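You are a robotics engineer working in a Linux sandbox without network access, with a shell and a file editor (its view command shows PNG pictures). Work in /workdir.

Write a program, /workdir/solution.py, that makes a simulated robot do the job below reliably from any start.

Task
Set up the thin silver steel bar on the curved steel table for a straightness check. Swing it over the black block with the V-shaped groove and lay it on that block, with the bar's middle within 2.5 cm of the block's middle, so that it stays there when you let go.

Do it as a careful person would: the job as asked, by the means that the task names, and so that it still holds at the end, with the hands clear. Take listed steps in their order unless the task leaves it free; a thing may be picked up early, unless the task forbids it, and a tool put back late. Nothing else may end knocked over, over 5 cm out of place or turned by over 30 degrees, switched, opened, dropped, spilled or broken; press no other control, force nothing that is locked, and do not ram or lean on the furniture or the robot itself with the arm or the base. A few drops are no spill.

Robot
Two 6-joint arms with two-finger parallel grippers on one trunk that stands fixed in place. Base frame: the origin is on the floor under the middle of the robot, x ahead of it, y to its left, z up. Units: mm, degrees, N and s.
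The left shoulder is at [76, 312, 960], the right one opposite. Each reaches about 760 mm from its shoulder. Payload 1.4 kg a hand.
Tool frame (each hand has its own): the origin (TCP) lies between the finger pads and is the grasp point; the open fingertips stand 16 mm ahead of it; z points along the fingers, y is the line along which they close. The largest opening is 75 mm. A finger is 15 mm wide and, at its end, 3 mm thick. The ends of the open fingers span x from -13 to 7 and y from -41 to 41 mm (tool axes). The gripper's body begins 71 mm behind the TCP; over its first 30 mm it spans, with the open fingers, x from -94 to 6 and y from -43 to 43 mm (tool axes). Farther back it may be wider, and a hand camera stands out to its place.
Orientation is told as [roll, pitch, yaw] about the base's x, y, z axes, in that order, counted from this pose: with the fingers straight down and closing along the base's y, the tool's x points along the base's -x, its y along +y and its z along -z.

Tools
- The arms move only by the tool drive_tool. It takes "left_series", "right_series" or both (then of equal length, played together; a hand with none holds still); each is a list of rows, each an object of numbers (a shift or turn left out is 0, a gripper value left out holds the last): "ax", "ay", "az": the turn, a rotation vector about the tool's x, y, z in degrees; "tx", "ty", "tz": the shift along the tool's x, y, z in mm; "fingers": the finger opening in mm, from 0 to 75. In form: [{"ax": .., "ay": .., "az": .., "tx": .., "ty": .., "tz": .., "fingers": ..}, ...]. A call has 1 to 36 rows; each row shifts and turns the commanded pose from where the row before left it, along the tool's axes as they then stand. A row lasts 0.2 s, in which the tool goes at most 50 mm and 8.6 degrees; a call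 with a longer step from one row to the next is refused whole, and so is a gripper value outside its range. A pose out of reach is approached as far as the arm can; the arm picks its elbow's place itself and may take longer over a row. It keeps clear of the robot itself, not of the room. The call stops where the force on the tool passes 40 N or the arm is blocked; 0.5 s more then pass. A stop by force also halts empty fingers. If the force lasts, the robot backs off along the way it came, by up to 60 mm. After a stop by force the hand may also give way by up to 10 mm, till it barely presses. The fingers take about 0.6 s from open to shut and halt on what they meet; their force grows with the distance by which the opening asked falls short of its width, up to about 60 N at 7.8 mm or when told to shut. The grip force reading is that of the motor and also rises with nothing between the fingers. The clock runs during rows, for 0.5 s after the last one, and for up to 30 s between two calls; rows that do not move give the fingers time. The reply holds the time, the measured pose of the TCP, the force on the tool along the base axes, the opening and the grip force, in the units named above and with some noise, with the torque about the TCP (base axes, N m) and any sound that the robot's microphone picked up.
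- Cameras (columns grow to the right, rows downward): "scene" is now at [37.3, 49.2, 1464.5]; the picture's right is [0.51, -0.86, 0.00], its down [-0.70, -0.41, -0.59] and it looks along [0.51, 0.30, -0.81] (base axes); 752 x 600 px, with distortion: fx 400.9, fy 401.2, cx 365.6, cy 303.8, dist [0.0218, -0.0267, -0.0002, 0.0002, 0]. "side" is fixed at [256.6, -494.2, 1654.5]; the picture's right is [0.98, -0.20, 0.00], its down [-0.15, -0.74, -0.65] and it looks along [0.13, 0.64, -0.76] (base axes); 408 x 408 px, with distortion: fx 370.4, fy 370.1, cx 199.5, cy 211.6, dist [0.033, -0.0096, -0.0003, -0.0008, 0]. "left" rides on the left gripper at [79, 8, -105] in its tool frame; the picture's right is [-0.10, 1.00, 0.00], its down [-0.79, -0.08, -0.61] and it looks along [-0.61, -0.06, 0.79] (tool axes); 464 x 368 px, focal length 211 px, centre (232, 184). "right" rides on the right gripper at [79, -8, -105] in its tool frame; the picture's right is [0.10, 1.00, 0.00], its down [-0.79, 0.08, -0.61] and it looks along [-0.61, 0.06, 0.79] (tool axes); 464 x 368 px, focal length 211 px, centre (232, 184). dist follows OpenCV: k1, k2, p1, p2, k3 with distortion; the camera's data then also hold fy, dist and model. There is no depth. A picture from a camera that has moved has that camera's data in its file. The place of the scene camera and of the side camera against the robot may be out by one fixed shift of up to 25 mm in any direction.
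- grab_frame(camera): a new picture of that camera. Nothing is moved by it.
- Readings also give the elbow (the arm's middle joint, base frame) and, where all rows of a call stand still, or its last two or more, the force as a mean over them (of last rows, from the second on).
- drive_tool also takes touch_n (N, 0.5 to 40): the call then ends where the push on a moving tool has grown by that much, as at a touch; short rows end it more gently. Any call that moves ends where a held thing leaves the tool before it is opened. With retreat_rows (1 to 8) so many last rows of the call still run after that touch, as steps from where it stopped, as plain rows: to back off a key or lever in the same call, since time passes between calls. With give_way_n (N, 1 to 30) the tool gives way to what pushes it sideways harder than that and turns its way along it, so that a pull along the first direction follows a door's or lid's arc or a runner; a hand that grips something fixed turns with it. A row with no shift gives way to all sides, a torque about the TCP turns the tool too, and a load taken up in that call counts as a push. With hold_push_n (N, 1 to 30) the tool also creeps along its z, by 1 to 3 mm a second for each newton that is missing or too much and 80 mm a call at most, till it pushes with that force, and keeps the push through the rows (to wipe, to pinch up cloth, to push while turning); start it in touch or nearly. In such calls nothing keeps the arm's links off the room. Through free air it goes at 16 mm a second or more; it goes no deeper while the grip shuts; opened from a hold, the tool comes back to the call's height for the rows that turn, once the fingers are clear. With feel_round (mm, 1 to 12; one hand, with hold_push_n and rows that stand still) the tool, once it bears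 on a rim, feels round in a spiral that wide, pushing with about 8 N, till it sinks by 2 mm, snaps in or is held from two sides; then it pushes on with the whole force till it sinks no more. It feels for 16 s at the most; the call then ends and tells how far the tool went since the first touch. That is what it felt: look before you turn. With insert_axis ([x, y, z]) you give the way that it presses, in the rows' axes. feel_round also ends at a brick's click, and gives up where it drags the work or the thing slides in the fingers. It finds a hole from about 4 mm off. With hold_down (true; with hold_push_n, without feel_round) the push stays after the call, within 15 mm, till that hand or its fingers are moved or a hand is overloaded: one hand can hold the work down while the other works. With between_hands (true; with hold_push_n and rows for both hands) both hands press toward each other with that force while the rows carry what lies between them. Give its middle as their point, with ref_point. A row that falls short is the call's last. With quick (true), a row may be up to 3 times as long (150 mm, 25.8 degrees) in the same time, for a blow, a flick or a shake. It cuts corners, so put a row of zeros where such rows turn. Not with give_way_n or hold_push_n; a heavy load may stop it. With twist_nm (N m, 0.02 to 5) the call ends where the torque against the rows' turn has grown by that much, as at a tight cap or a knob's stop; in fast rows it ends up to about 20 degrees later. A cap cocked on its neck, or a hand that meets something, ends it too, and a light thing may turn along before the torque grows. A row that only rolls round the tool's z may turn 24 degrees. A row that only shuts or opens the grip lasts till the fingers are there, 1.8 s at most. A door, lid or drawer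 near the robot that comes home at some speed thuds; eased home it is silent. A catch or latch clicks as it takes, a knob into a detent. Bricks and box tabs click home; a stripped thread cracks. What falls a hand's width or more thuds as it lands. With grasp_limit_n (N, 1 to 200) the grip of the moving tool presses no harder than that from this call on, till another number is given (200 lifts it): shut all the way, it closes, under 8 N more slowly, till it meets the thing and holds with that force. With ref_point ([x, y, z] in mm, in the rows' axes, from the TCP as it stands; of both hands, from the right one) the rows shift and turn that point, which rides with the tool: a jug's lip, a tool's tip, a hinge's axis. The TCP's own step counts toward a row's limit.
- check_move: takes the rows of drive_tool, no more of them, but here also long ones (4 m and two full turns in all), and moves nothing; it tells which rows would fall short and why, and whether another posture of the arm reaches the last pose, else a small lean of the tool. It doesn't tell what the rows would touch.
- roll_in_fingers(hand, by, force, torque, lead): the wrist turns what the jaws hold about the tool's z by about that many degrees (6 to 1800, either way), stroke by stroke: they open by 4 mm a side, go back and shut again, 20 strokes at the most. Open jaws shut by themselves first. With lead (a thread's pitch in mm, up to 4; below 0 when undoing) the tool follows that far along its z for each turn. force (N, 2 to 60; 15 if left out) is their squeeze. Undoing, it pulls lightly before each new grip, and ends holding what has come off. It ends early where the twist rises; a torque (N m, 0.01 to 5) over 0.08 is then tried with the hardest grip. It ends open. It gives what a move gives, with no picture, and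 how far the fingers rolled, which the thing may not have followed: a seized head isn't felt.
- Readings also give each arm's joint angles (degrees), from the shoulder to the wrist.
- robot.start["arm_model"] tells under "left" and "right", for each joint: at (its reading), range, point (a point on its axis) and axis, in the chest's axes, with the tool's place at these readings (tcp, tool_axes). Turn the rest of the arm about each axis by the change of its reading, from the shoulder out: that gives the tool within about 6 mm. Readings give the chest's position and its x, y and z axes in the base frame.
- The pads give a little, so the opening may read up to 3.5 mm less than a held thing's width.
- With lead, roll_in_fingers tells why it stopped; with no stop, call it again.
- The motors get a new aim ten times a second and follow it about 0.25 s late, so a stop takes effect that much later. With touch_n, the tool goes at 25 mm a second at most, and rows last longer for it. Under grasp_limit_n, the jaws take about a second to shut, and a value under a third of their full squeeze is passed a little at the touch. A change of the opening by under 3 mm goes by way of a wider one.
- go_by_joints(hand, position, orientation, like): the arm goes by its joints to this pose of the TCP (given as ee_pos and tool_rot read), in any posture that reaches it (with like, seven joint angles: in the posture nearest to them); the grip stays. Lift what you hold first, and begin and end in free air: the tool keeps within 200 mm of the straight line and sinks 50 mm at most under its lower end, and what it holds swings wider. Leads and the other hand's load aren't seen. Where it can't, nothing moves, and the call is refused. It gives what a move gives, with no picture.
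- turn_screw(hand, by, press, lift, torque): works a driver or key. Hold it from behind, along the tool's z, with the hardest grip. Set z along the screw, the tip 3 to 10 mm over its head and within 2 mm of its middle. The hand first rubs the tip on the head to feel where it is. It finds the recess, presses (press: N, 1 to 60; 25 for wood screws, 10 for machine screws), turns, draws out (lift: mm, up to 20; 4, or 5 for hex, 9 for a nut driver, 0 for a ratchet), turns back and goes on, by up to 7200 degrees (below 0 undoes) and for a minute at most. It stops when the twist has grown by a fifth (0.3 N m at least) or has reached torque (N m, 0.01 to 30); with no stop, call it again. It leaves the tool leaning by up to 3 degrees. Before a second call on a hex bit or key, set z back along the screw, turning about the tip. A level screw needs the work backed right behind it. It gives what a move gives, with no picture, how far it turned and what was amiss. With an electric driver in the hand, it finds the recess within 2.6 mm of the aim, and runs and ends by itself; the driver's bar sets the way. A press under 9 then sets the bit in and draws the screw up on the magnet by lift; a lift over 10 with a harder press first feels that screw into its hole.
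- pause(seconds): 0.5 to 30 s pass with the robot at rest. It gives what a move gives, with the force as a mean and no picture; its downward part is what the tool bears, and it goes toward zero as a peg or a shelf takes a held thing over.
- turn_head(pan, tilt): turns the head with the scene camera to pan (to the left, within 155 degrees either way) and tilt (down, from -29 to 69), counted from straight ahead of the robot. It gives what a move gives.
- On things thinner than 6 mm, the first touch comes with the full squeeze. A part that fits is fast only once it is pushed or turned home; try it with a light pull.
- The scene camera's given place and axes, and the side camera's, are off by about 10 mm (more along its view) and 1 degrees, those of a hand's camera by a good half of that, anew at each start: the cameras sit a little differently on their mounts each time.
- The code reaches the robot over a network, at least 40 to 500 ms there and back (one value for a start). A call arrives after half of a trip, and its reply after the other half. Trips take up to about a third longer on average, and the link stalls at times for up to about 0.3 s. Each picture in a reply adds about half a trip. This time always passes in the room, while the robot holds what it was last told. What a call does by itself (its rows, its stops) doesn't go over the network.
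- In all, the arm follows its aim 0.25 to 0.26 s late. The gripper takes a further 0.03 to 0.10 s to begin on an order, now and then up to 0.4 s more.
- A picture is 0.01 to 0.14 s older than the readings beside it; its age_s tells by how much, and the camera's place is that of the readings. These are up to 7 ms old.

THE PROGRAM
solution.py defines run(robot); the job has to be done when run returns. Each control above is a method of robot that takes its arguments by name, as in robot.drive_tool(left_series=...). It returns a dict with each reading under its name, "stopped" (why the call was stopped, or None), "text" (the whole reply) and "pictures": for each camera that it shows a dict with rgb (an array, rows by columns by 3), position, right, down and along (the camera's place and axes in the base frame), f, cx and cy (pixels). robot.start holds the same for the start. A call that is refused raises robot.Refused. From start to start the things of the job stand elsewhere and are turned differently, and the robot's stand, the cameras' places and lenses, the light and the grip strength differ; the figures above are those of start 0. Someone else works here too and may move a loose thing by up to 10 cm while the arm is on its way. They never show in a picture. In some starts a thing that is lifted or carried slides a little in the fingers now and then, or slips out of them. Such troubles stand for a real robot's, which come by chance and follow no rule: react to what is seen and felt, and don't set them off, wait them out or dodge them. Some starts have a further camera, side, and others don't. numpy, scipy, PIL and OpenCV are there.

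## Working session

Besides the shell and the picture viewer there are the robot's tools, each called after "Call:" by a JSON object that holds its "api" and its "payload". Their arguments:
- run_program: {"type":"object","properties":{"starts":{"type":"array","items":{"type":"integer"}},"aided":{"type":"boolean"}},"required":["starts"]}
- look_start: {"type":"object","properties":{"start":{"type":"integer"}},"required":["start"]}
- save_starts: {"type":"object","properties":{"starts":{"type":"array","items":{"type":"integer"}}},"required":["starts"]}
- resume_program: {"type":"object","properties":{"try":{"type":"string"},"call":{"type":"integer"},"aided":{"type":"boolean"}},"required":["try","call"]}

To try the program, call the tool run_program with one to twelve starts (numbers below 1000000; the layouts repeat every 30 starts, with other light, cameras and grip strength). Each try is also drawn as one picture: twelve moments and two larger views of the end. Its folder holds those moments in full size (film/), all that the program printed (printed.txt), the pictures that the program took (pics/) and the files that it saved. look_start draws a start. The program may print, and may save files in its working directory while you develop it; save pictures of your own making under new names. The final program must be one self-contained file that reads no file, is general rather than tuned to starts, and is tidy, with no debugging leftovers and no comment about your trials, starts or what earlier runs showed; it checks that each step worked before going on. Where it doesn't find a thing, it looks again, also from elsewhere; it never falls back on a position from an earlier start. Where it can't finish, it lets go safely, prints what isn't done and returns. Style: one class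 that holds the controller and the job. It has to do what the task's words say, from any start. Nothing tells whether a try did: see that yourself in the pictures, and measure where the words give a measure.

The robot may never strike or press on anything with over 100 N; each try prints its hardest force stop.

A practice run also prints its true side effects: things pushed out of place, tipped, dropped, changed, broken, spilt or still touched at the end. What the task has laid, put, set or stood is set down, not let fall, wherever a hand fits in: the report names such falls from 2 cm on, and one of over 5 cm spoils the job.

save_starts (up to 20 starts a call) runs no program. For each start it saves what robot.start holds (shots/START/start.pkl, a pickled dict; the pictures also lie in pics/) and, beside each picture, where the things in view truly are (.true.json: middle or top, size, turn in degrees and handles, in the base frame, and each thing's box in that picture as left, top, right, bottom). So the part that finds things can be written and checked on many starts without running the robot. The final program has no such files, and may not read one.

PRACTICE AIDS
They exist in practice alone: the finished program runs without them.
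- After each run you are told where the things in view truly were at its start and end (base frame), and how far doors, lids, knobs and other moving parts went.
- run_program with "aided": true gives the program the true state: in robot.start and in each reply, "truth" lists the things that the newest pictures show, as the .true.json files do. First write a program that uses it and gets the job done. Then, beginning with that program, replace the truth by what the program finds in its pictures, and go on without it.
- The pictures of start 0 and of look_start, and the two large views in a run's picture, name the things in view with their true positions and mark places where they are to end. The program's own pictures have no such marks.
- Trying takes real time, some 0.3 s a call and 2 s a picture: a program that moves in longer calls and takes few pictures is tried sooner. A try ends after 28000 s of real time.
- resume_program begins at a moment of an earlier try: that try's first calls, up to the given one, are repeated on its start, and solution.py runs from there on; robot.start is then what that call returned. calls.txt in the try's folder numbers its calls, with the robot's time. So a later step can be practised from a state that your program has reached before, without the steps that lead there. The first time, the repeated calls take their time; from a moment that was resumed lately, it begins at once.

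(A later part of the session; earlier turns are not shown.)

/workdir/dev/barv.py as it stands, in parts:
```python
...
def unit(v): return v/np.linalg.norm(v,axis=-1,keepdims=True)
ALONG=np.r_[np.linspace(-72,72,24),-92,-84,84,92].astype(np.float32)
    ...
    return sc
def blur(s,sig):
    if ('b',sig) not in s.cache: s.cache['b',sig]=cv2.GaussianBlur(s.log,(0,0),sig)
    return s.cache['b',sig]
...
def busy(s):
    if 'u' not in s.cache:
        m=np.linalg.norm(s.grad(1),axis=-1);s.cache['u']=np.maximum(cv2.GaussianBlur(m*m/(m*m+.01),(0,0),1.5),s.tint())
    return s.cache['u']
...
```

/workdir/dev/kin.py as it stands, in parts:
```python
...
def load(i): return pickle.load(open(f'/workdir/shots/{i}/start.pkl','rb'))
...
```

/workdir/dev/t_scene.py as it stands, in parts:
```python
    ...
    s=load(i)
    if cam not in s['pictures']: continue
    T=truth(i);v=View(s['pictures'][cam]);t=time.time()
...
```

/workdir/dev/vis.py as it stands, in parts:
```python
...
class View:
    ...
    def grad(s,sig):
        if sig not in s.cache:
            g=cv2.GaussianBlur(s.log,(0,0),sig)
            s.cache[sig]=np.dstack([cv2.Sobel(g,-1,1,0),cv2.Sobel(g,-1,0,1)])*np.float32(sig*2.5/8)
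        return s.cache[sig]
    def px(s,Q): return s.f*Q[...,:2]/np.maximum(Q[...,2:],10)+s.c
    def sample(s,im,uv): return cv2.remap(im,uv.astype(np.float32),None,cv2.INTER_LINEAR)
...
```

View /workdir/dev/v.png

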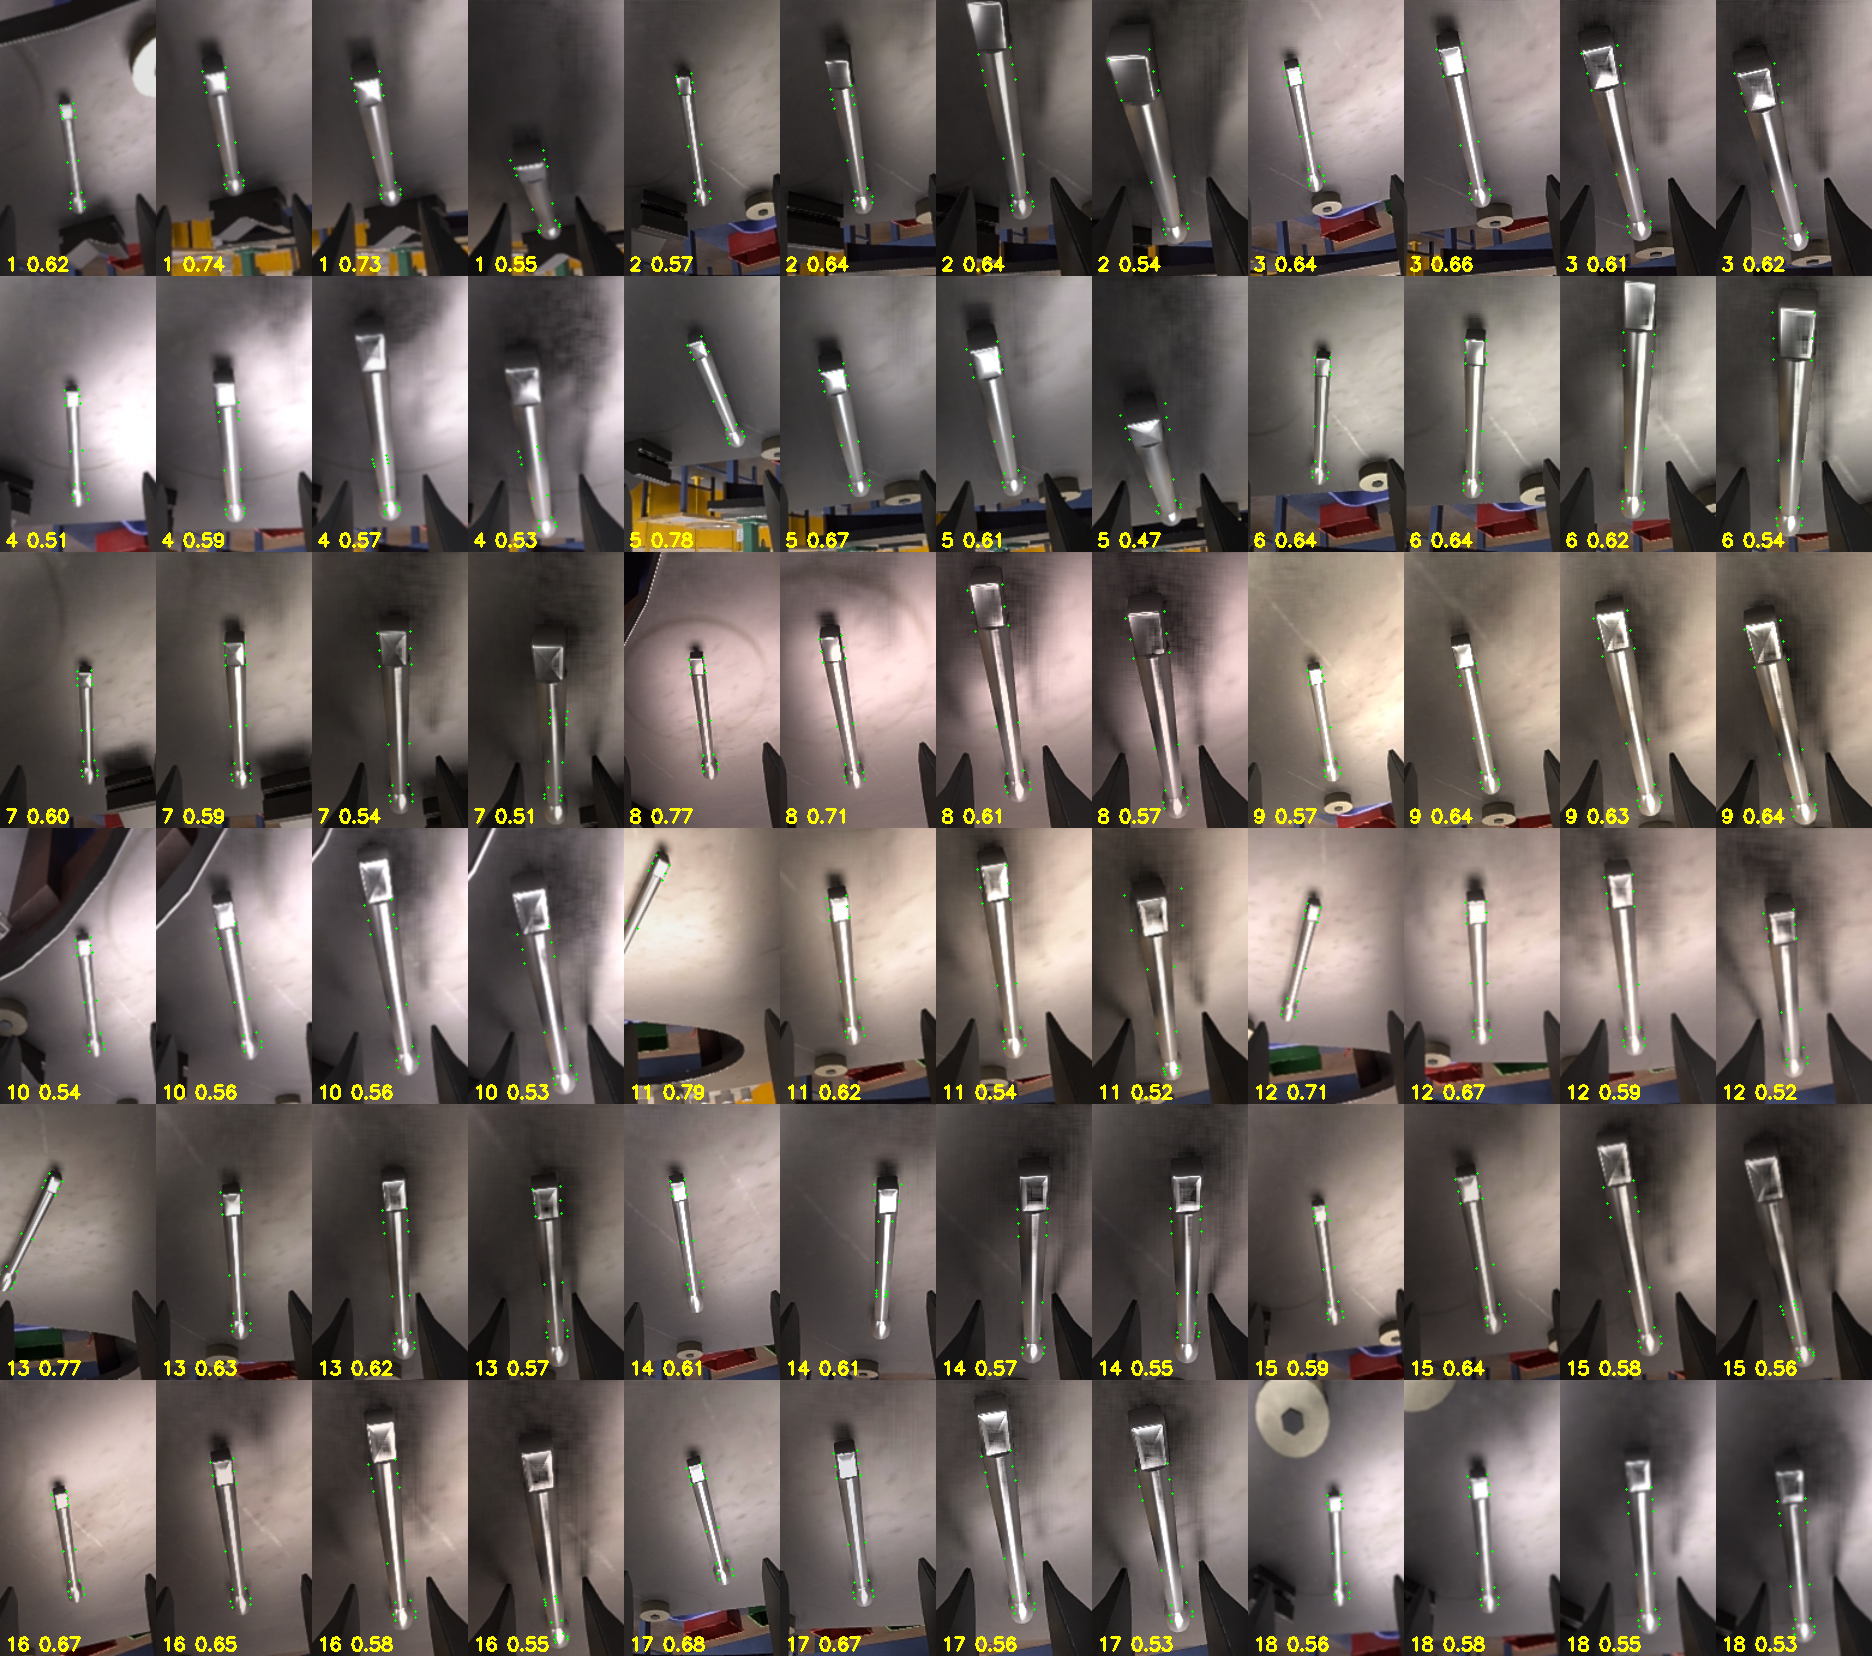

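```bash
cd /workdir && python - <<'E'
import glob,pickle,cv2,numpy as np
t=[]
for d in sorted(glob.glob('runs/00[45]_*'),key=lambda x:int(x.split('start')[1])):
    L=pickle.load(open(d+'/log.pkl','rb'))
    for tag in ('over','seated'):
        e=[x for x in L if x['tag']==tag and x['cam']=='left'][-1]
        im=cv2.resize(e['pic']['rgb'][:230,175:290,::-1],None,fx=1.9,fy=1.9,interpolation=cv2.INTER_CUBIC);cv2.putText(im,d.split('start')[1],(5,430),0,.6,(0,255,255),2);t.append(im)
cv2.imwrite('dev/v.png',np.vstack([np.hstack(t[r:r+9]) for r in range(0,36,9)]))
E
```

```text
(no output)
```

View /workdir/dev/v.png

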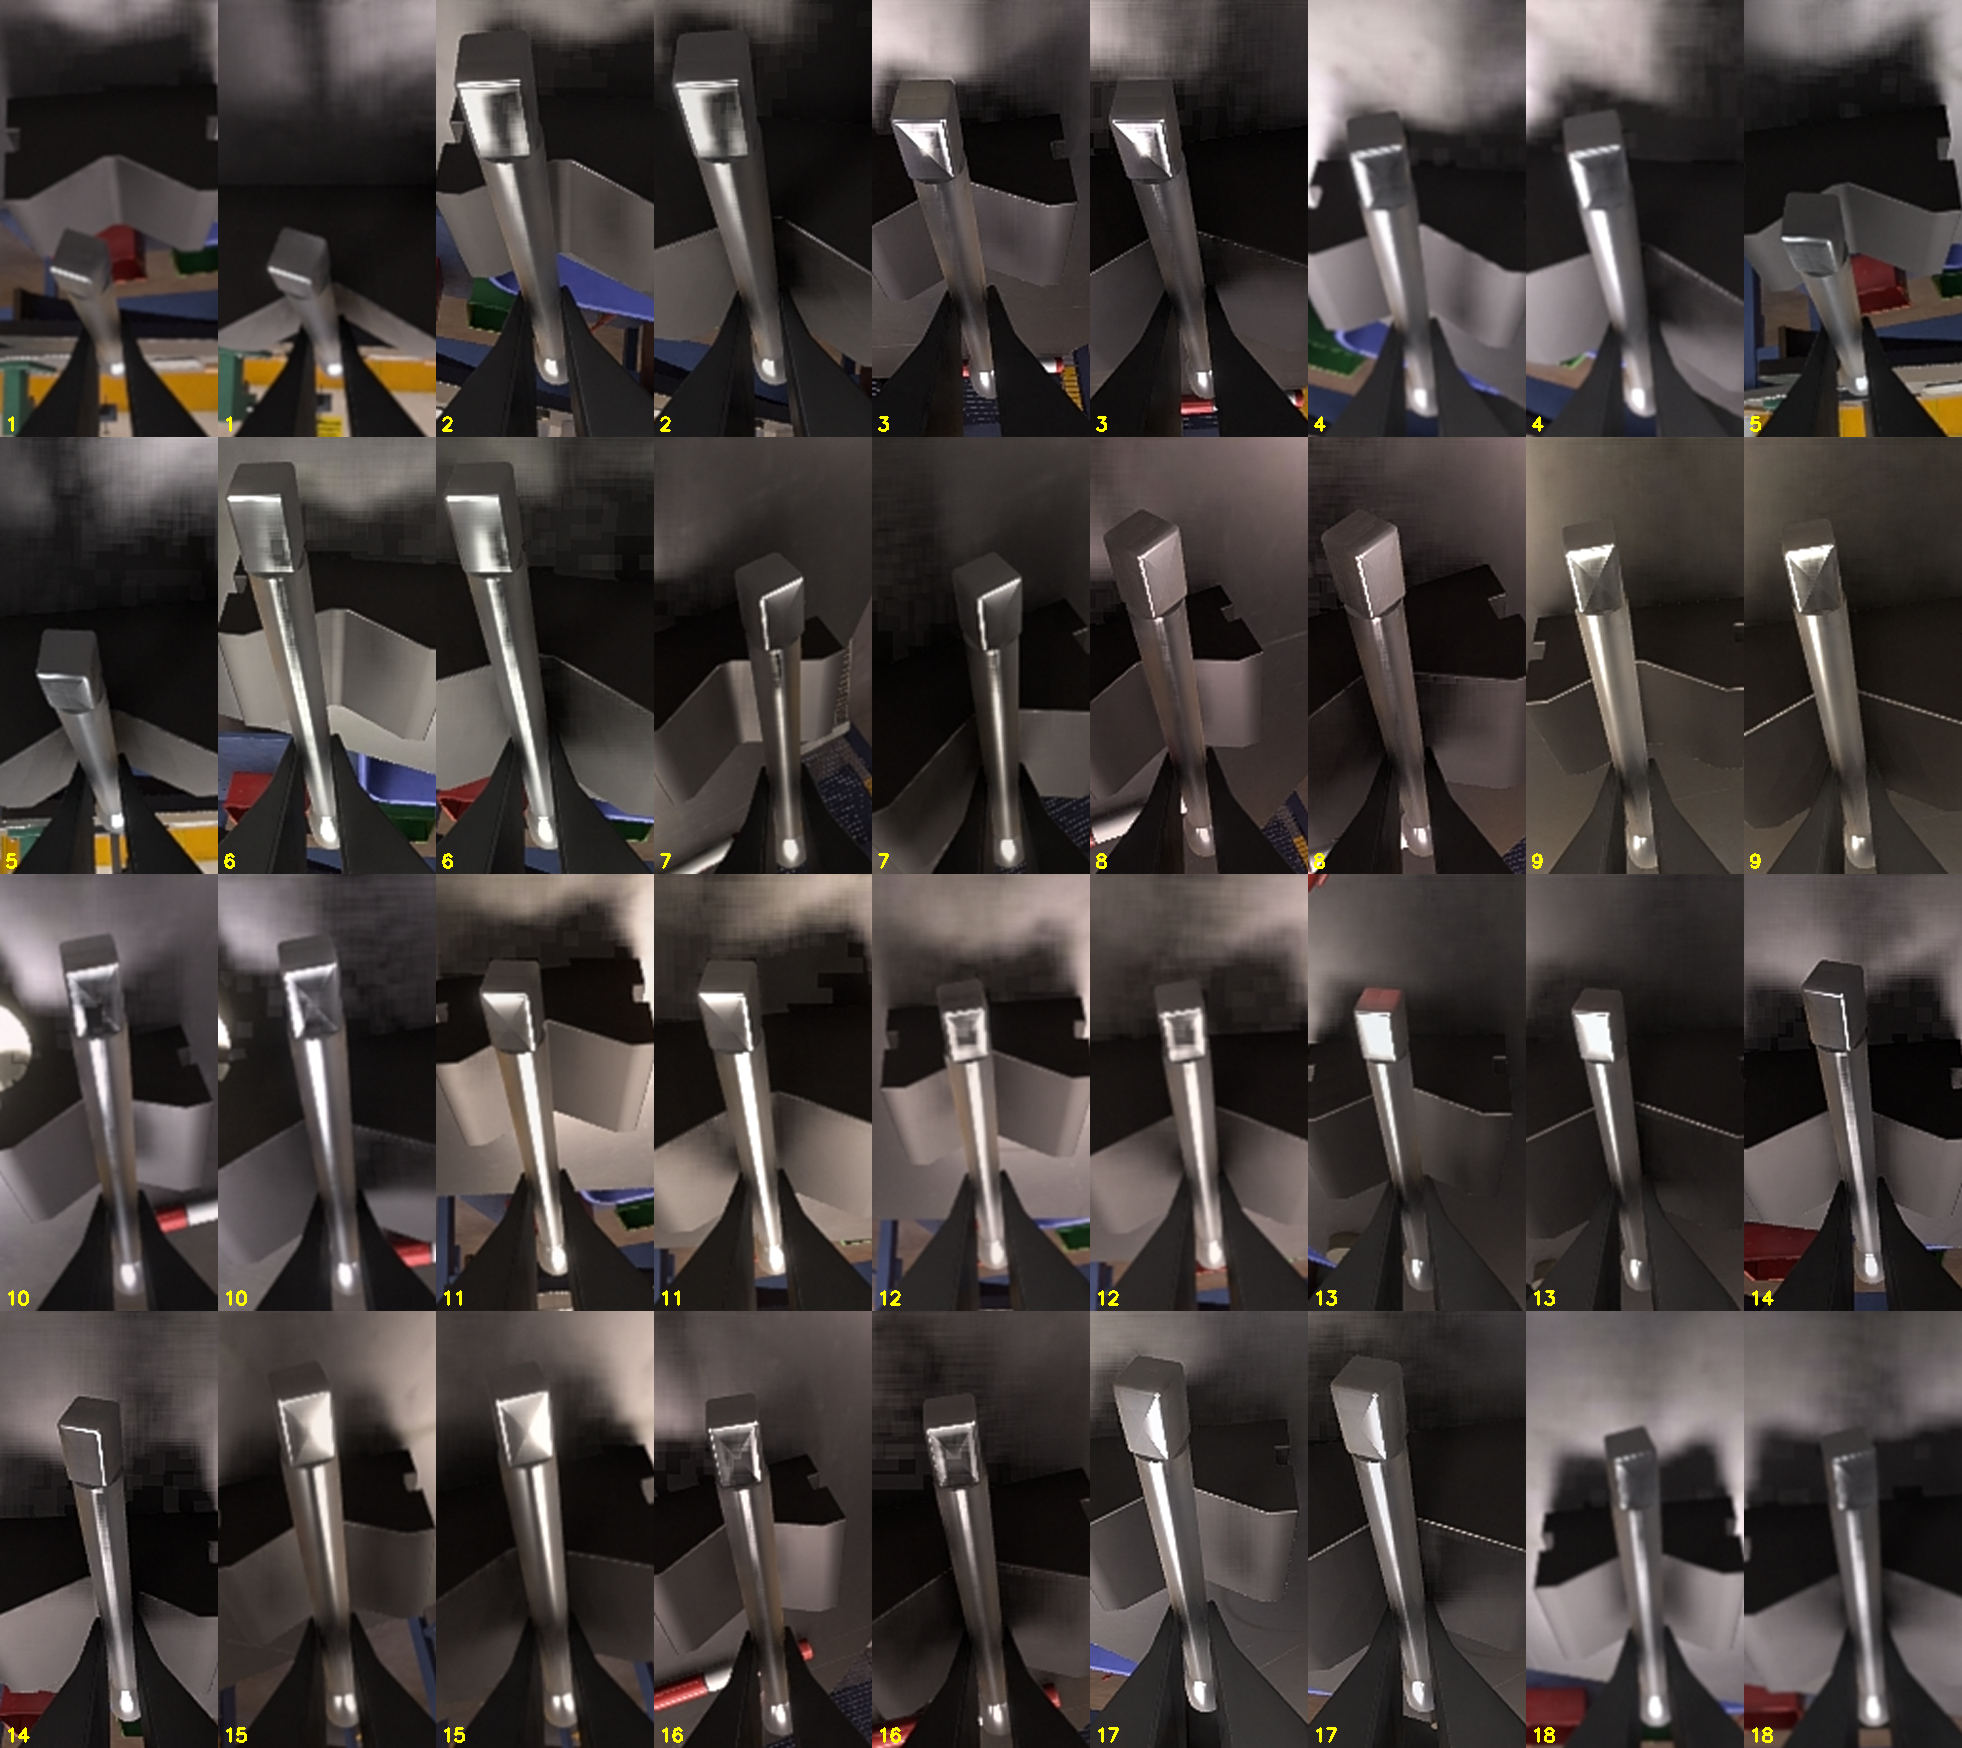

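```bash
cd /workdir && python - <<'E'
s=open('dev/barv.py').read()
a=s.index('ALONG=');b=s.index('def blur')
new='''ALONG=np.r_[np.linspace(-72,72,24),-96,-87,87,96].astype(np.float32)
RAD=np.interp(ALONG,[-62,-60,42,51],[5.4,5.4,5.4,9]).astype(np.float32)
RIMS=np.float32([[-75,5,-1,.5],[-75,5,1,1],[-62,5,1,.8],[75,9,.9,1],[75,9,-.9,.5]])
def bar_score(v,p,d,sig,detail=False,plain=1):
    p=p.astype(np.float32);d=d.astype(np.float32)
    n=unit(np.cross(p,d));m=np.cross(n,d);m*=-np.sign((m*p).sum(1,keepdims=True))
    nn=unit(n[:,:2])[:,None];tt=nn[...,::-1]*np.float32([1,-1])
    axis=p[:,None]+ALONG[:,None]*d[:,None]
    def at(across,toward): return v.px(axis+(RAD*across)[:,None]*n[:,None]+(RAD*toward)[:,None]*m[:,None])
    G=v.grad(sig);L=v.blur(sig*.6)
    def edge(uv,normal,soft=.08,sharp=True):
        g=v.sample(G,uv);mag=np.sqrt(g[...,0]**2+g[...,1]**2)+1e-6
        c=(g[...,0]*normal[...,0]+g[...,1]*normal[...,1])/mag;c*=c
        return (c*c if sharp else c)*mag/(mag+soft)
    outline=(edge(at(1,0),nn)+edge(at(-1,0),nn))/2
    halo=np.minimum(edge(at(1.5,0)+nn*(1+2*sig),nn),edge(at(-1.5,0)-nn*(1+2*sig),nn))
    core=np.max([v.sample(L,at(a,.9)) for a in(-.35,0,.35)],0)
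    f1,f2=v.sample(L,at(.8,.5)),v.sample(L,at(-.8,.5))
    c=core-(.7*np.maximum(f1,f2)+.3*np.minimum(f1,f2));streak=c/(np.abs(c)+.2)
    streak[:,:2]=np.maximum(streak[:,:2],outline[:,:2])
    per=.55*outline+.45*streak
    ends=0
    for s,r,toward,w in RIMS:
        uv=v.px((p+s*d+r*toward*m)[:,None]+np.float32([-.5*r,0,.5*r])[:,None]*n[:,None])
        ends=ends+w*edge(uv,tt,.1,False).mean(1)*(1 if toward>0 else (p@np.zeros(3,np.float32)+((p+s*d)*d).sum(1))*s<0)
    cross=edge(at(0,1)[:,3:18],tt,.1,False)
    tint=v.sample(v.tint(),at(0,1))
    w=1/np.maximum(axis[:,:24,2],20);w/=w.sum(1,keepdims=True)
    good=(per-.3*halo-tint)[:,:24];parts=good.reshape(-1,6,4).mean(2)
    beyond=np.maximum(per[:,24:],0).mean(1)
    sc=.75*(good*w).sum(1)+.25*parts.min(1)-.5*beyond+.1*ends-.2*cross.mean(1)
    clutter=step=np.zeros(1)
    if plain:
        uv=[v.px(axis[:,::2]+k*n[:,None])+nn*np.sign(k)*3 for k in (-24,24)]
        clutter=sum(v.sample(v.busy(),u).mean(1) for u in uv)/2
        step=np.abs(v.sample(L,uv[0])-v.sample(L,uv[1]));step=(step*step/(step*step+.25)).mean(1)
        sc=sc-plain*(.6*clutter+.3*step)
    if detail: return sc,dict(clutter=clutter[0],step=step[0],outline=outline[0,:24].mean(),halo=halo[0,:24].mean(),streak=streak[0,:24].mean(),low=parts.min(),beyond=beyond[0],ends=ends[0],tint=tint[0,:24].mean()),np.vstack([at(1,0)[0,:24],at(-1,0)[0,:24]])
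    return sc
'''
open('dev/barv.py','w').write(s[:a]+new+s[b:])
E
python dev/t_hand.py shut,lifted,over,seated
```

```text
1 shut 0.66 [13. -1.  4.] true [ 2. -4. 10.] y-4 p-6 | lifted 0.66 [28. -2. -3.] true [ 2. -3.  8.] y-1 p-7 | over 0.60 [11.  0.  1.] true [ 4. -4. 19.] y-1 p-4 | seated 0.61 [-8.  3.  3.] true [-1. -2.  9.] y-4 p3
2 shut 0.82 [-15.   1.  -4.] true [-7.  2. -3.] y2 p2 | lifted 0.68 [-19.   2.  -2.] true [-8.  2. -4.] y1 p-2 | over 0.79 [-18.   2.  -1.] true [-4.  4. -5.] y-6 p0 | seated 0.88 [-17.   2.  -3.] true [-5.  3. -5.] y-7 p2
3 shut 0.80 [-8. -1. -2.] true [ 3. -0. -2.] y3 p1 | lifted 0.74 [36.  0. -0.] true [ 4. -1. -2.] y4 p-4 | over 0.68 [38. -1. -4.] true [ 4. -1. -2.] y1 p-9 | seated 0.69 [-6. -2. -3.] true [ 3. -0. -1.] y1 p1
4 shut 0.84 [ 0. -0.  3.] true [-9.  2. -7.] y-1 p7 | lifted 0.75 [-3.  0.  3.] true [-7.  3. -6.] y-1 p2 | over 0.78 [-2.  0.  3.] true [ 1.  6. -8.] y-6 p3 | seated 0.86 [-1.  0.  2.] true [-1.  5. -8.] y-7 p5
5 shut 0.68 [ 1. -1.  8.] true [ 4. -2. -1.] y-2 p-1 | lifted 0.60 [19. -2.  7.] true [ 4.  0. -1.] y0 p5 | over 0.65 [-5.  1.  4.] true [ 4. -1.  0.] y-0 p0 | seated 0.71 [-8.  0.  4.] true [ 3. -2.  0.] y-2 p2
6 shut 0.85 [-10.  -3.  -2.] true [-8. -2. -2.] y1 p2 | lifted 0.79 [-11.  -2.  -1.] true [-6. -4. -2.] y2 p11 | over 0.79 [-12.  -2.   0.] true [-5. -4. -1.] y-2 p2 | seated 0.80 [-12.  -3.  -1.] true [-6. -4. -1.] y-4 p4
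7 shut 0.75 [11.  6.  5.] true [-8.  3. -1.] y-1 p11 | lifted 0.67 [7. 7. 4.] true [-7. -0. -1.] y-2 p5 | over 0.74 [5. 6. 3.] true [-5. -3. -3.] y9 p1 | seated 0.85 [17. 13. -1.] true [-8. -3. -3.] y7 p8
8 shut 0.70 [-11.  -1.   6.] true [-6. -2. -4.] y-2 p0 | lifted 0.76 [-4. -2.  4.] true [-7.  0. -4.] y-0 p4 | over 0.51 [-1. -2.  3.] true [-5.  0. -3.] y3 p8 | seated 0.66 [-12.  -3.   6.] true [-4.  0. -4.] y6 p-3
9 shut 0.89 [-2. -1. -0.] true [-9. -1. -6.] y1 p5 | lifted 0.76 [-1. -2.  4.] true [-9. -2. -9.] y0 p11 | over 0.58 [-2.  0.  4.] true [-4.  4. -4.] y-3 p6 | seated 0.68 [-6. -0. -2.] true [-7.  3. -3.] y-2 p-2
10 shut 0.73 [-2.  3. -3.] true [-9. -1. -4.] y-0 p4 | lifted 0.75 [-0.  4.  5.] true [-10.  -1.  -3.] y0 p13 | over 0.68 [-6.  3.  6.] true [-10.   0.  -3.] y3 p6 | seated 0.78 [-5.  5.  7.] true [-11.   2.  -2.] y2 p8
11 shut 0.78 [ 2.  0. -3.] true [-6. -0.  6.] y-0 p5 | lifted 0.84 [ 1.  0. -4.] true [-10.  -1.   4.] y1 p4 | over 0.92 [-1.  1. -6.] true [-3. -5.  9.] y0 p0 | seated 0.86 [ 1.  1. -4.] true [-3. -5.  8.] y0 p3
12 shut 0.72 [ 2.  4. -4.] true [-4. -0. -0.] y2 p1 | lifted 0.72 [ 5.  2. -4.] true [-5. -0. -1.] y1 p10 | over 0.85 [ 4.  2. -7.] true [-5. -2.  0.] y-1 p1 | seated 0.86 [ 6.  3. -3.] true [-4. -2. -0.] y0 p6
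13 shut 0.76 [11. -2. -9.] true [-3. -5. -9.] y0 p4 | lifted 0.72 [36. -1.  6.] true [ -2.  -7. -14.] y3 p-4 | over 0.64 [ 7. -4. -6.] true [  6.   4. -10.] y-4 p3 | seated 0.71 [ 1. -2. -2.] true [ 3.  4. -9.] y-3 p2
14 shut 0.78 [ 0.  3. -5.] true [ -6. -10. -19.] y-0 p6 | lifted 0.75 [-1.  4. -4.] true [ -7. -14. -31.] y4 p12 | over 0.71 [-2.  4.  5.] true [-13.  14. -34.] y-3 p5 | seated 0.85 [-5.  5. -1.] true [-12.  10. -25.] y-2 p5
15 shut 0.76 [-5.  3. -3.] true [-8.  3. -3.] y-0 p3 | lifted 0.76 [-4.  4.  1.] true [-8.  1. -3.] y-1 p7 | over 0.67 [-7.  8. -3.] true [-9.  2. -5.] y5 p2 | seated 0.78 [-7.  4. -0.] true [-9.  3. -5.] y4 p5
16 shut 0.75 [ 6.  1. -5.] true [-7. -3. -4.] y1 p7 | lifted 0.58 [24.  4.  5.] true [-5. -3. -7.] y-1 p-0 | over 0.71 [-1.  3.  0.] true [-7. -2. -2.] y7 p4 | seated 0.81 [-0.  3. -0.] true [-8. -1. -2.] y5 p3
17 shut 0.74 [-5. -2. -9.] true [-5. -7. -9.] y1 p6 | lifted 0.67 [34.  1.  5.] true [ -4.  -6. -13.] y5 p-1 | over 0.79 [-6. -3. -7.] true [ 0.  5. -5.] y-4 p5 | seated 0.81 [-7. -2. -2.] true [-2.  4. -5.] y-2 p9
18 shut 0.77 [15.  5. -0.] true [-10.   2.  -3.] y-0 p13 | lifted 0.75 [15.  5. -2.] true [-10.   2.  -2.] y-0 p8 | over 0.79 [ 5.  5. -3.] true [-8.  5. -4.] y0 p-1 | seated 0.81 [12.  4. -6.] true [-9.  3. -4.] y-1 p5
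```

View /workdir/dev/v.png

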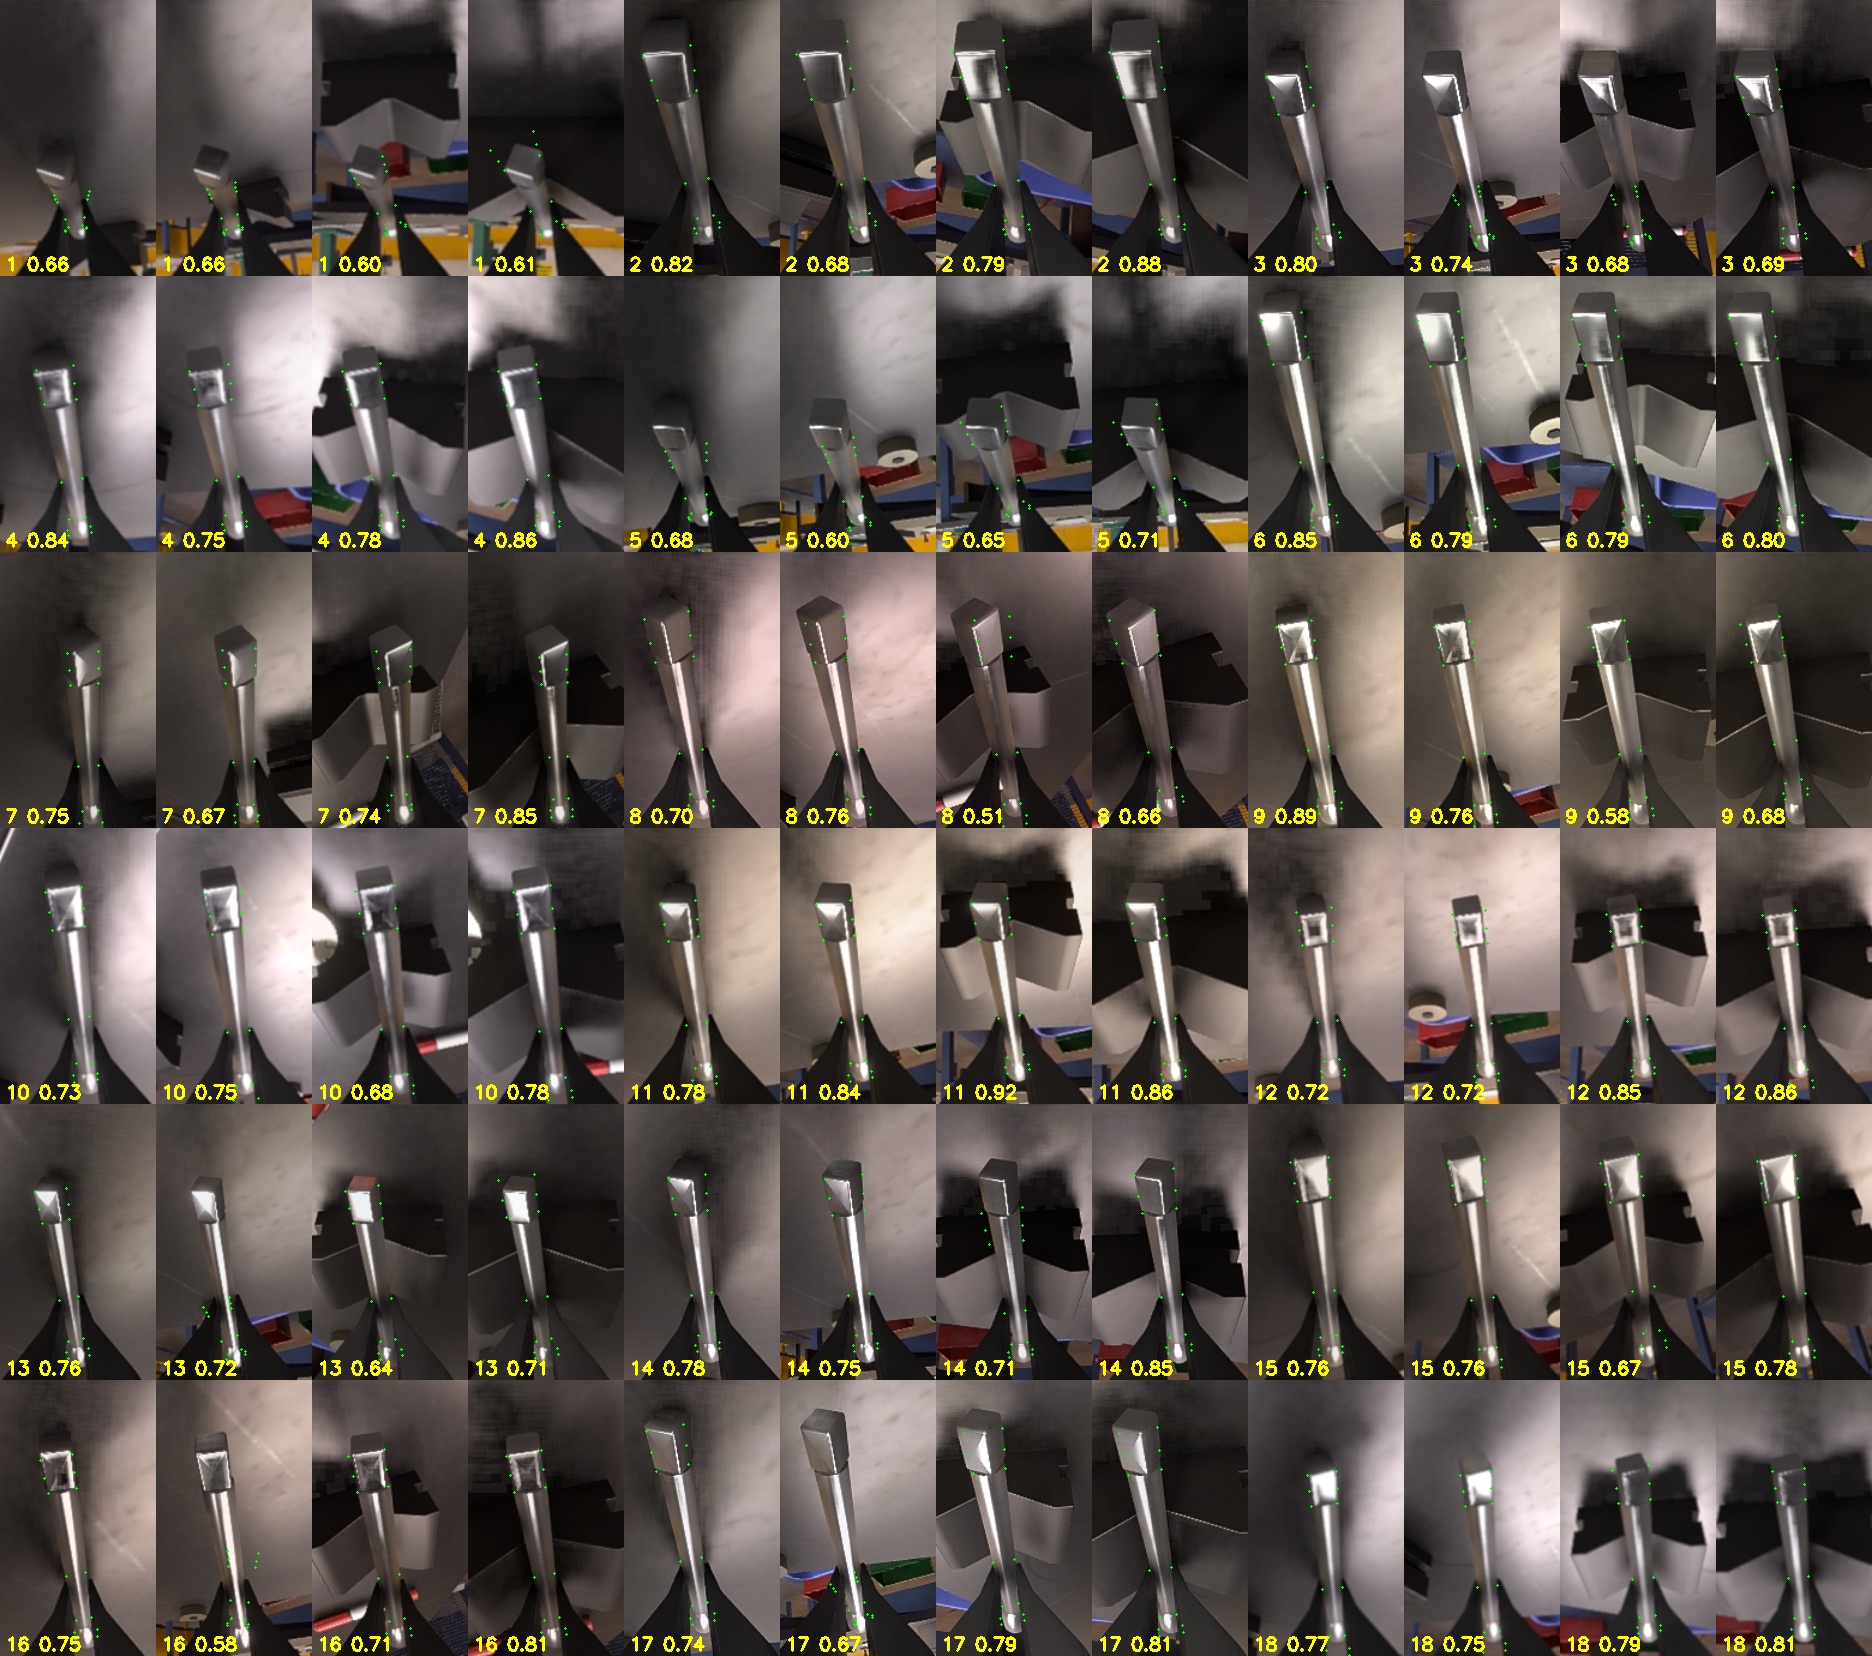

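```bash
cd /workdir && python - <<'E'
import glob,pickle,cv2,numpy as np
t=[]
for d in sorted(glob.glob('runs/005_*'),key=lambda x:int(x.split('start')[1]))[:8]:
    L=pickle.load(open(d+'/log.pkl','rb'))
    e=[x for x in L if x['tag']=='look' and x['cam']=='left'][-1]
    im=e['pic']['rgb'][:,:,::-1]
    im=(255*(im/255.)**.6).astype(np.uint8);cv2.putText(im,d.split('start')[1],(5,30),0,.6,(0,255,255),2);t.append(im)
import sys;sys.path.insert(0,'dev')
from kin import *
for i in (2,4,5,14): t.append((255*(load(i)['pictures']['left']['rgb'][:,:,::-1]/255.)**.6).astype(np.uint8))
cv2.imwrite('dev/v.png',np.vstack([np.hstack(t[r:r+4]) for r in range(0,12,4)]))
E
```

```text
(no output)
```

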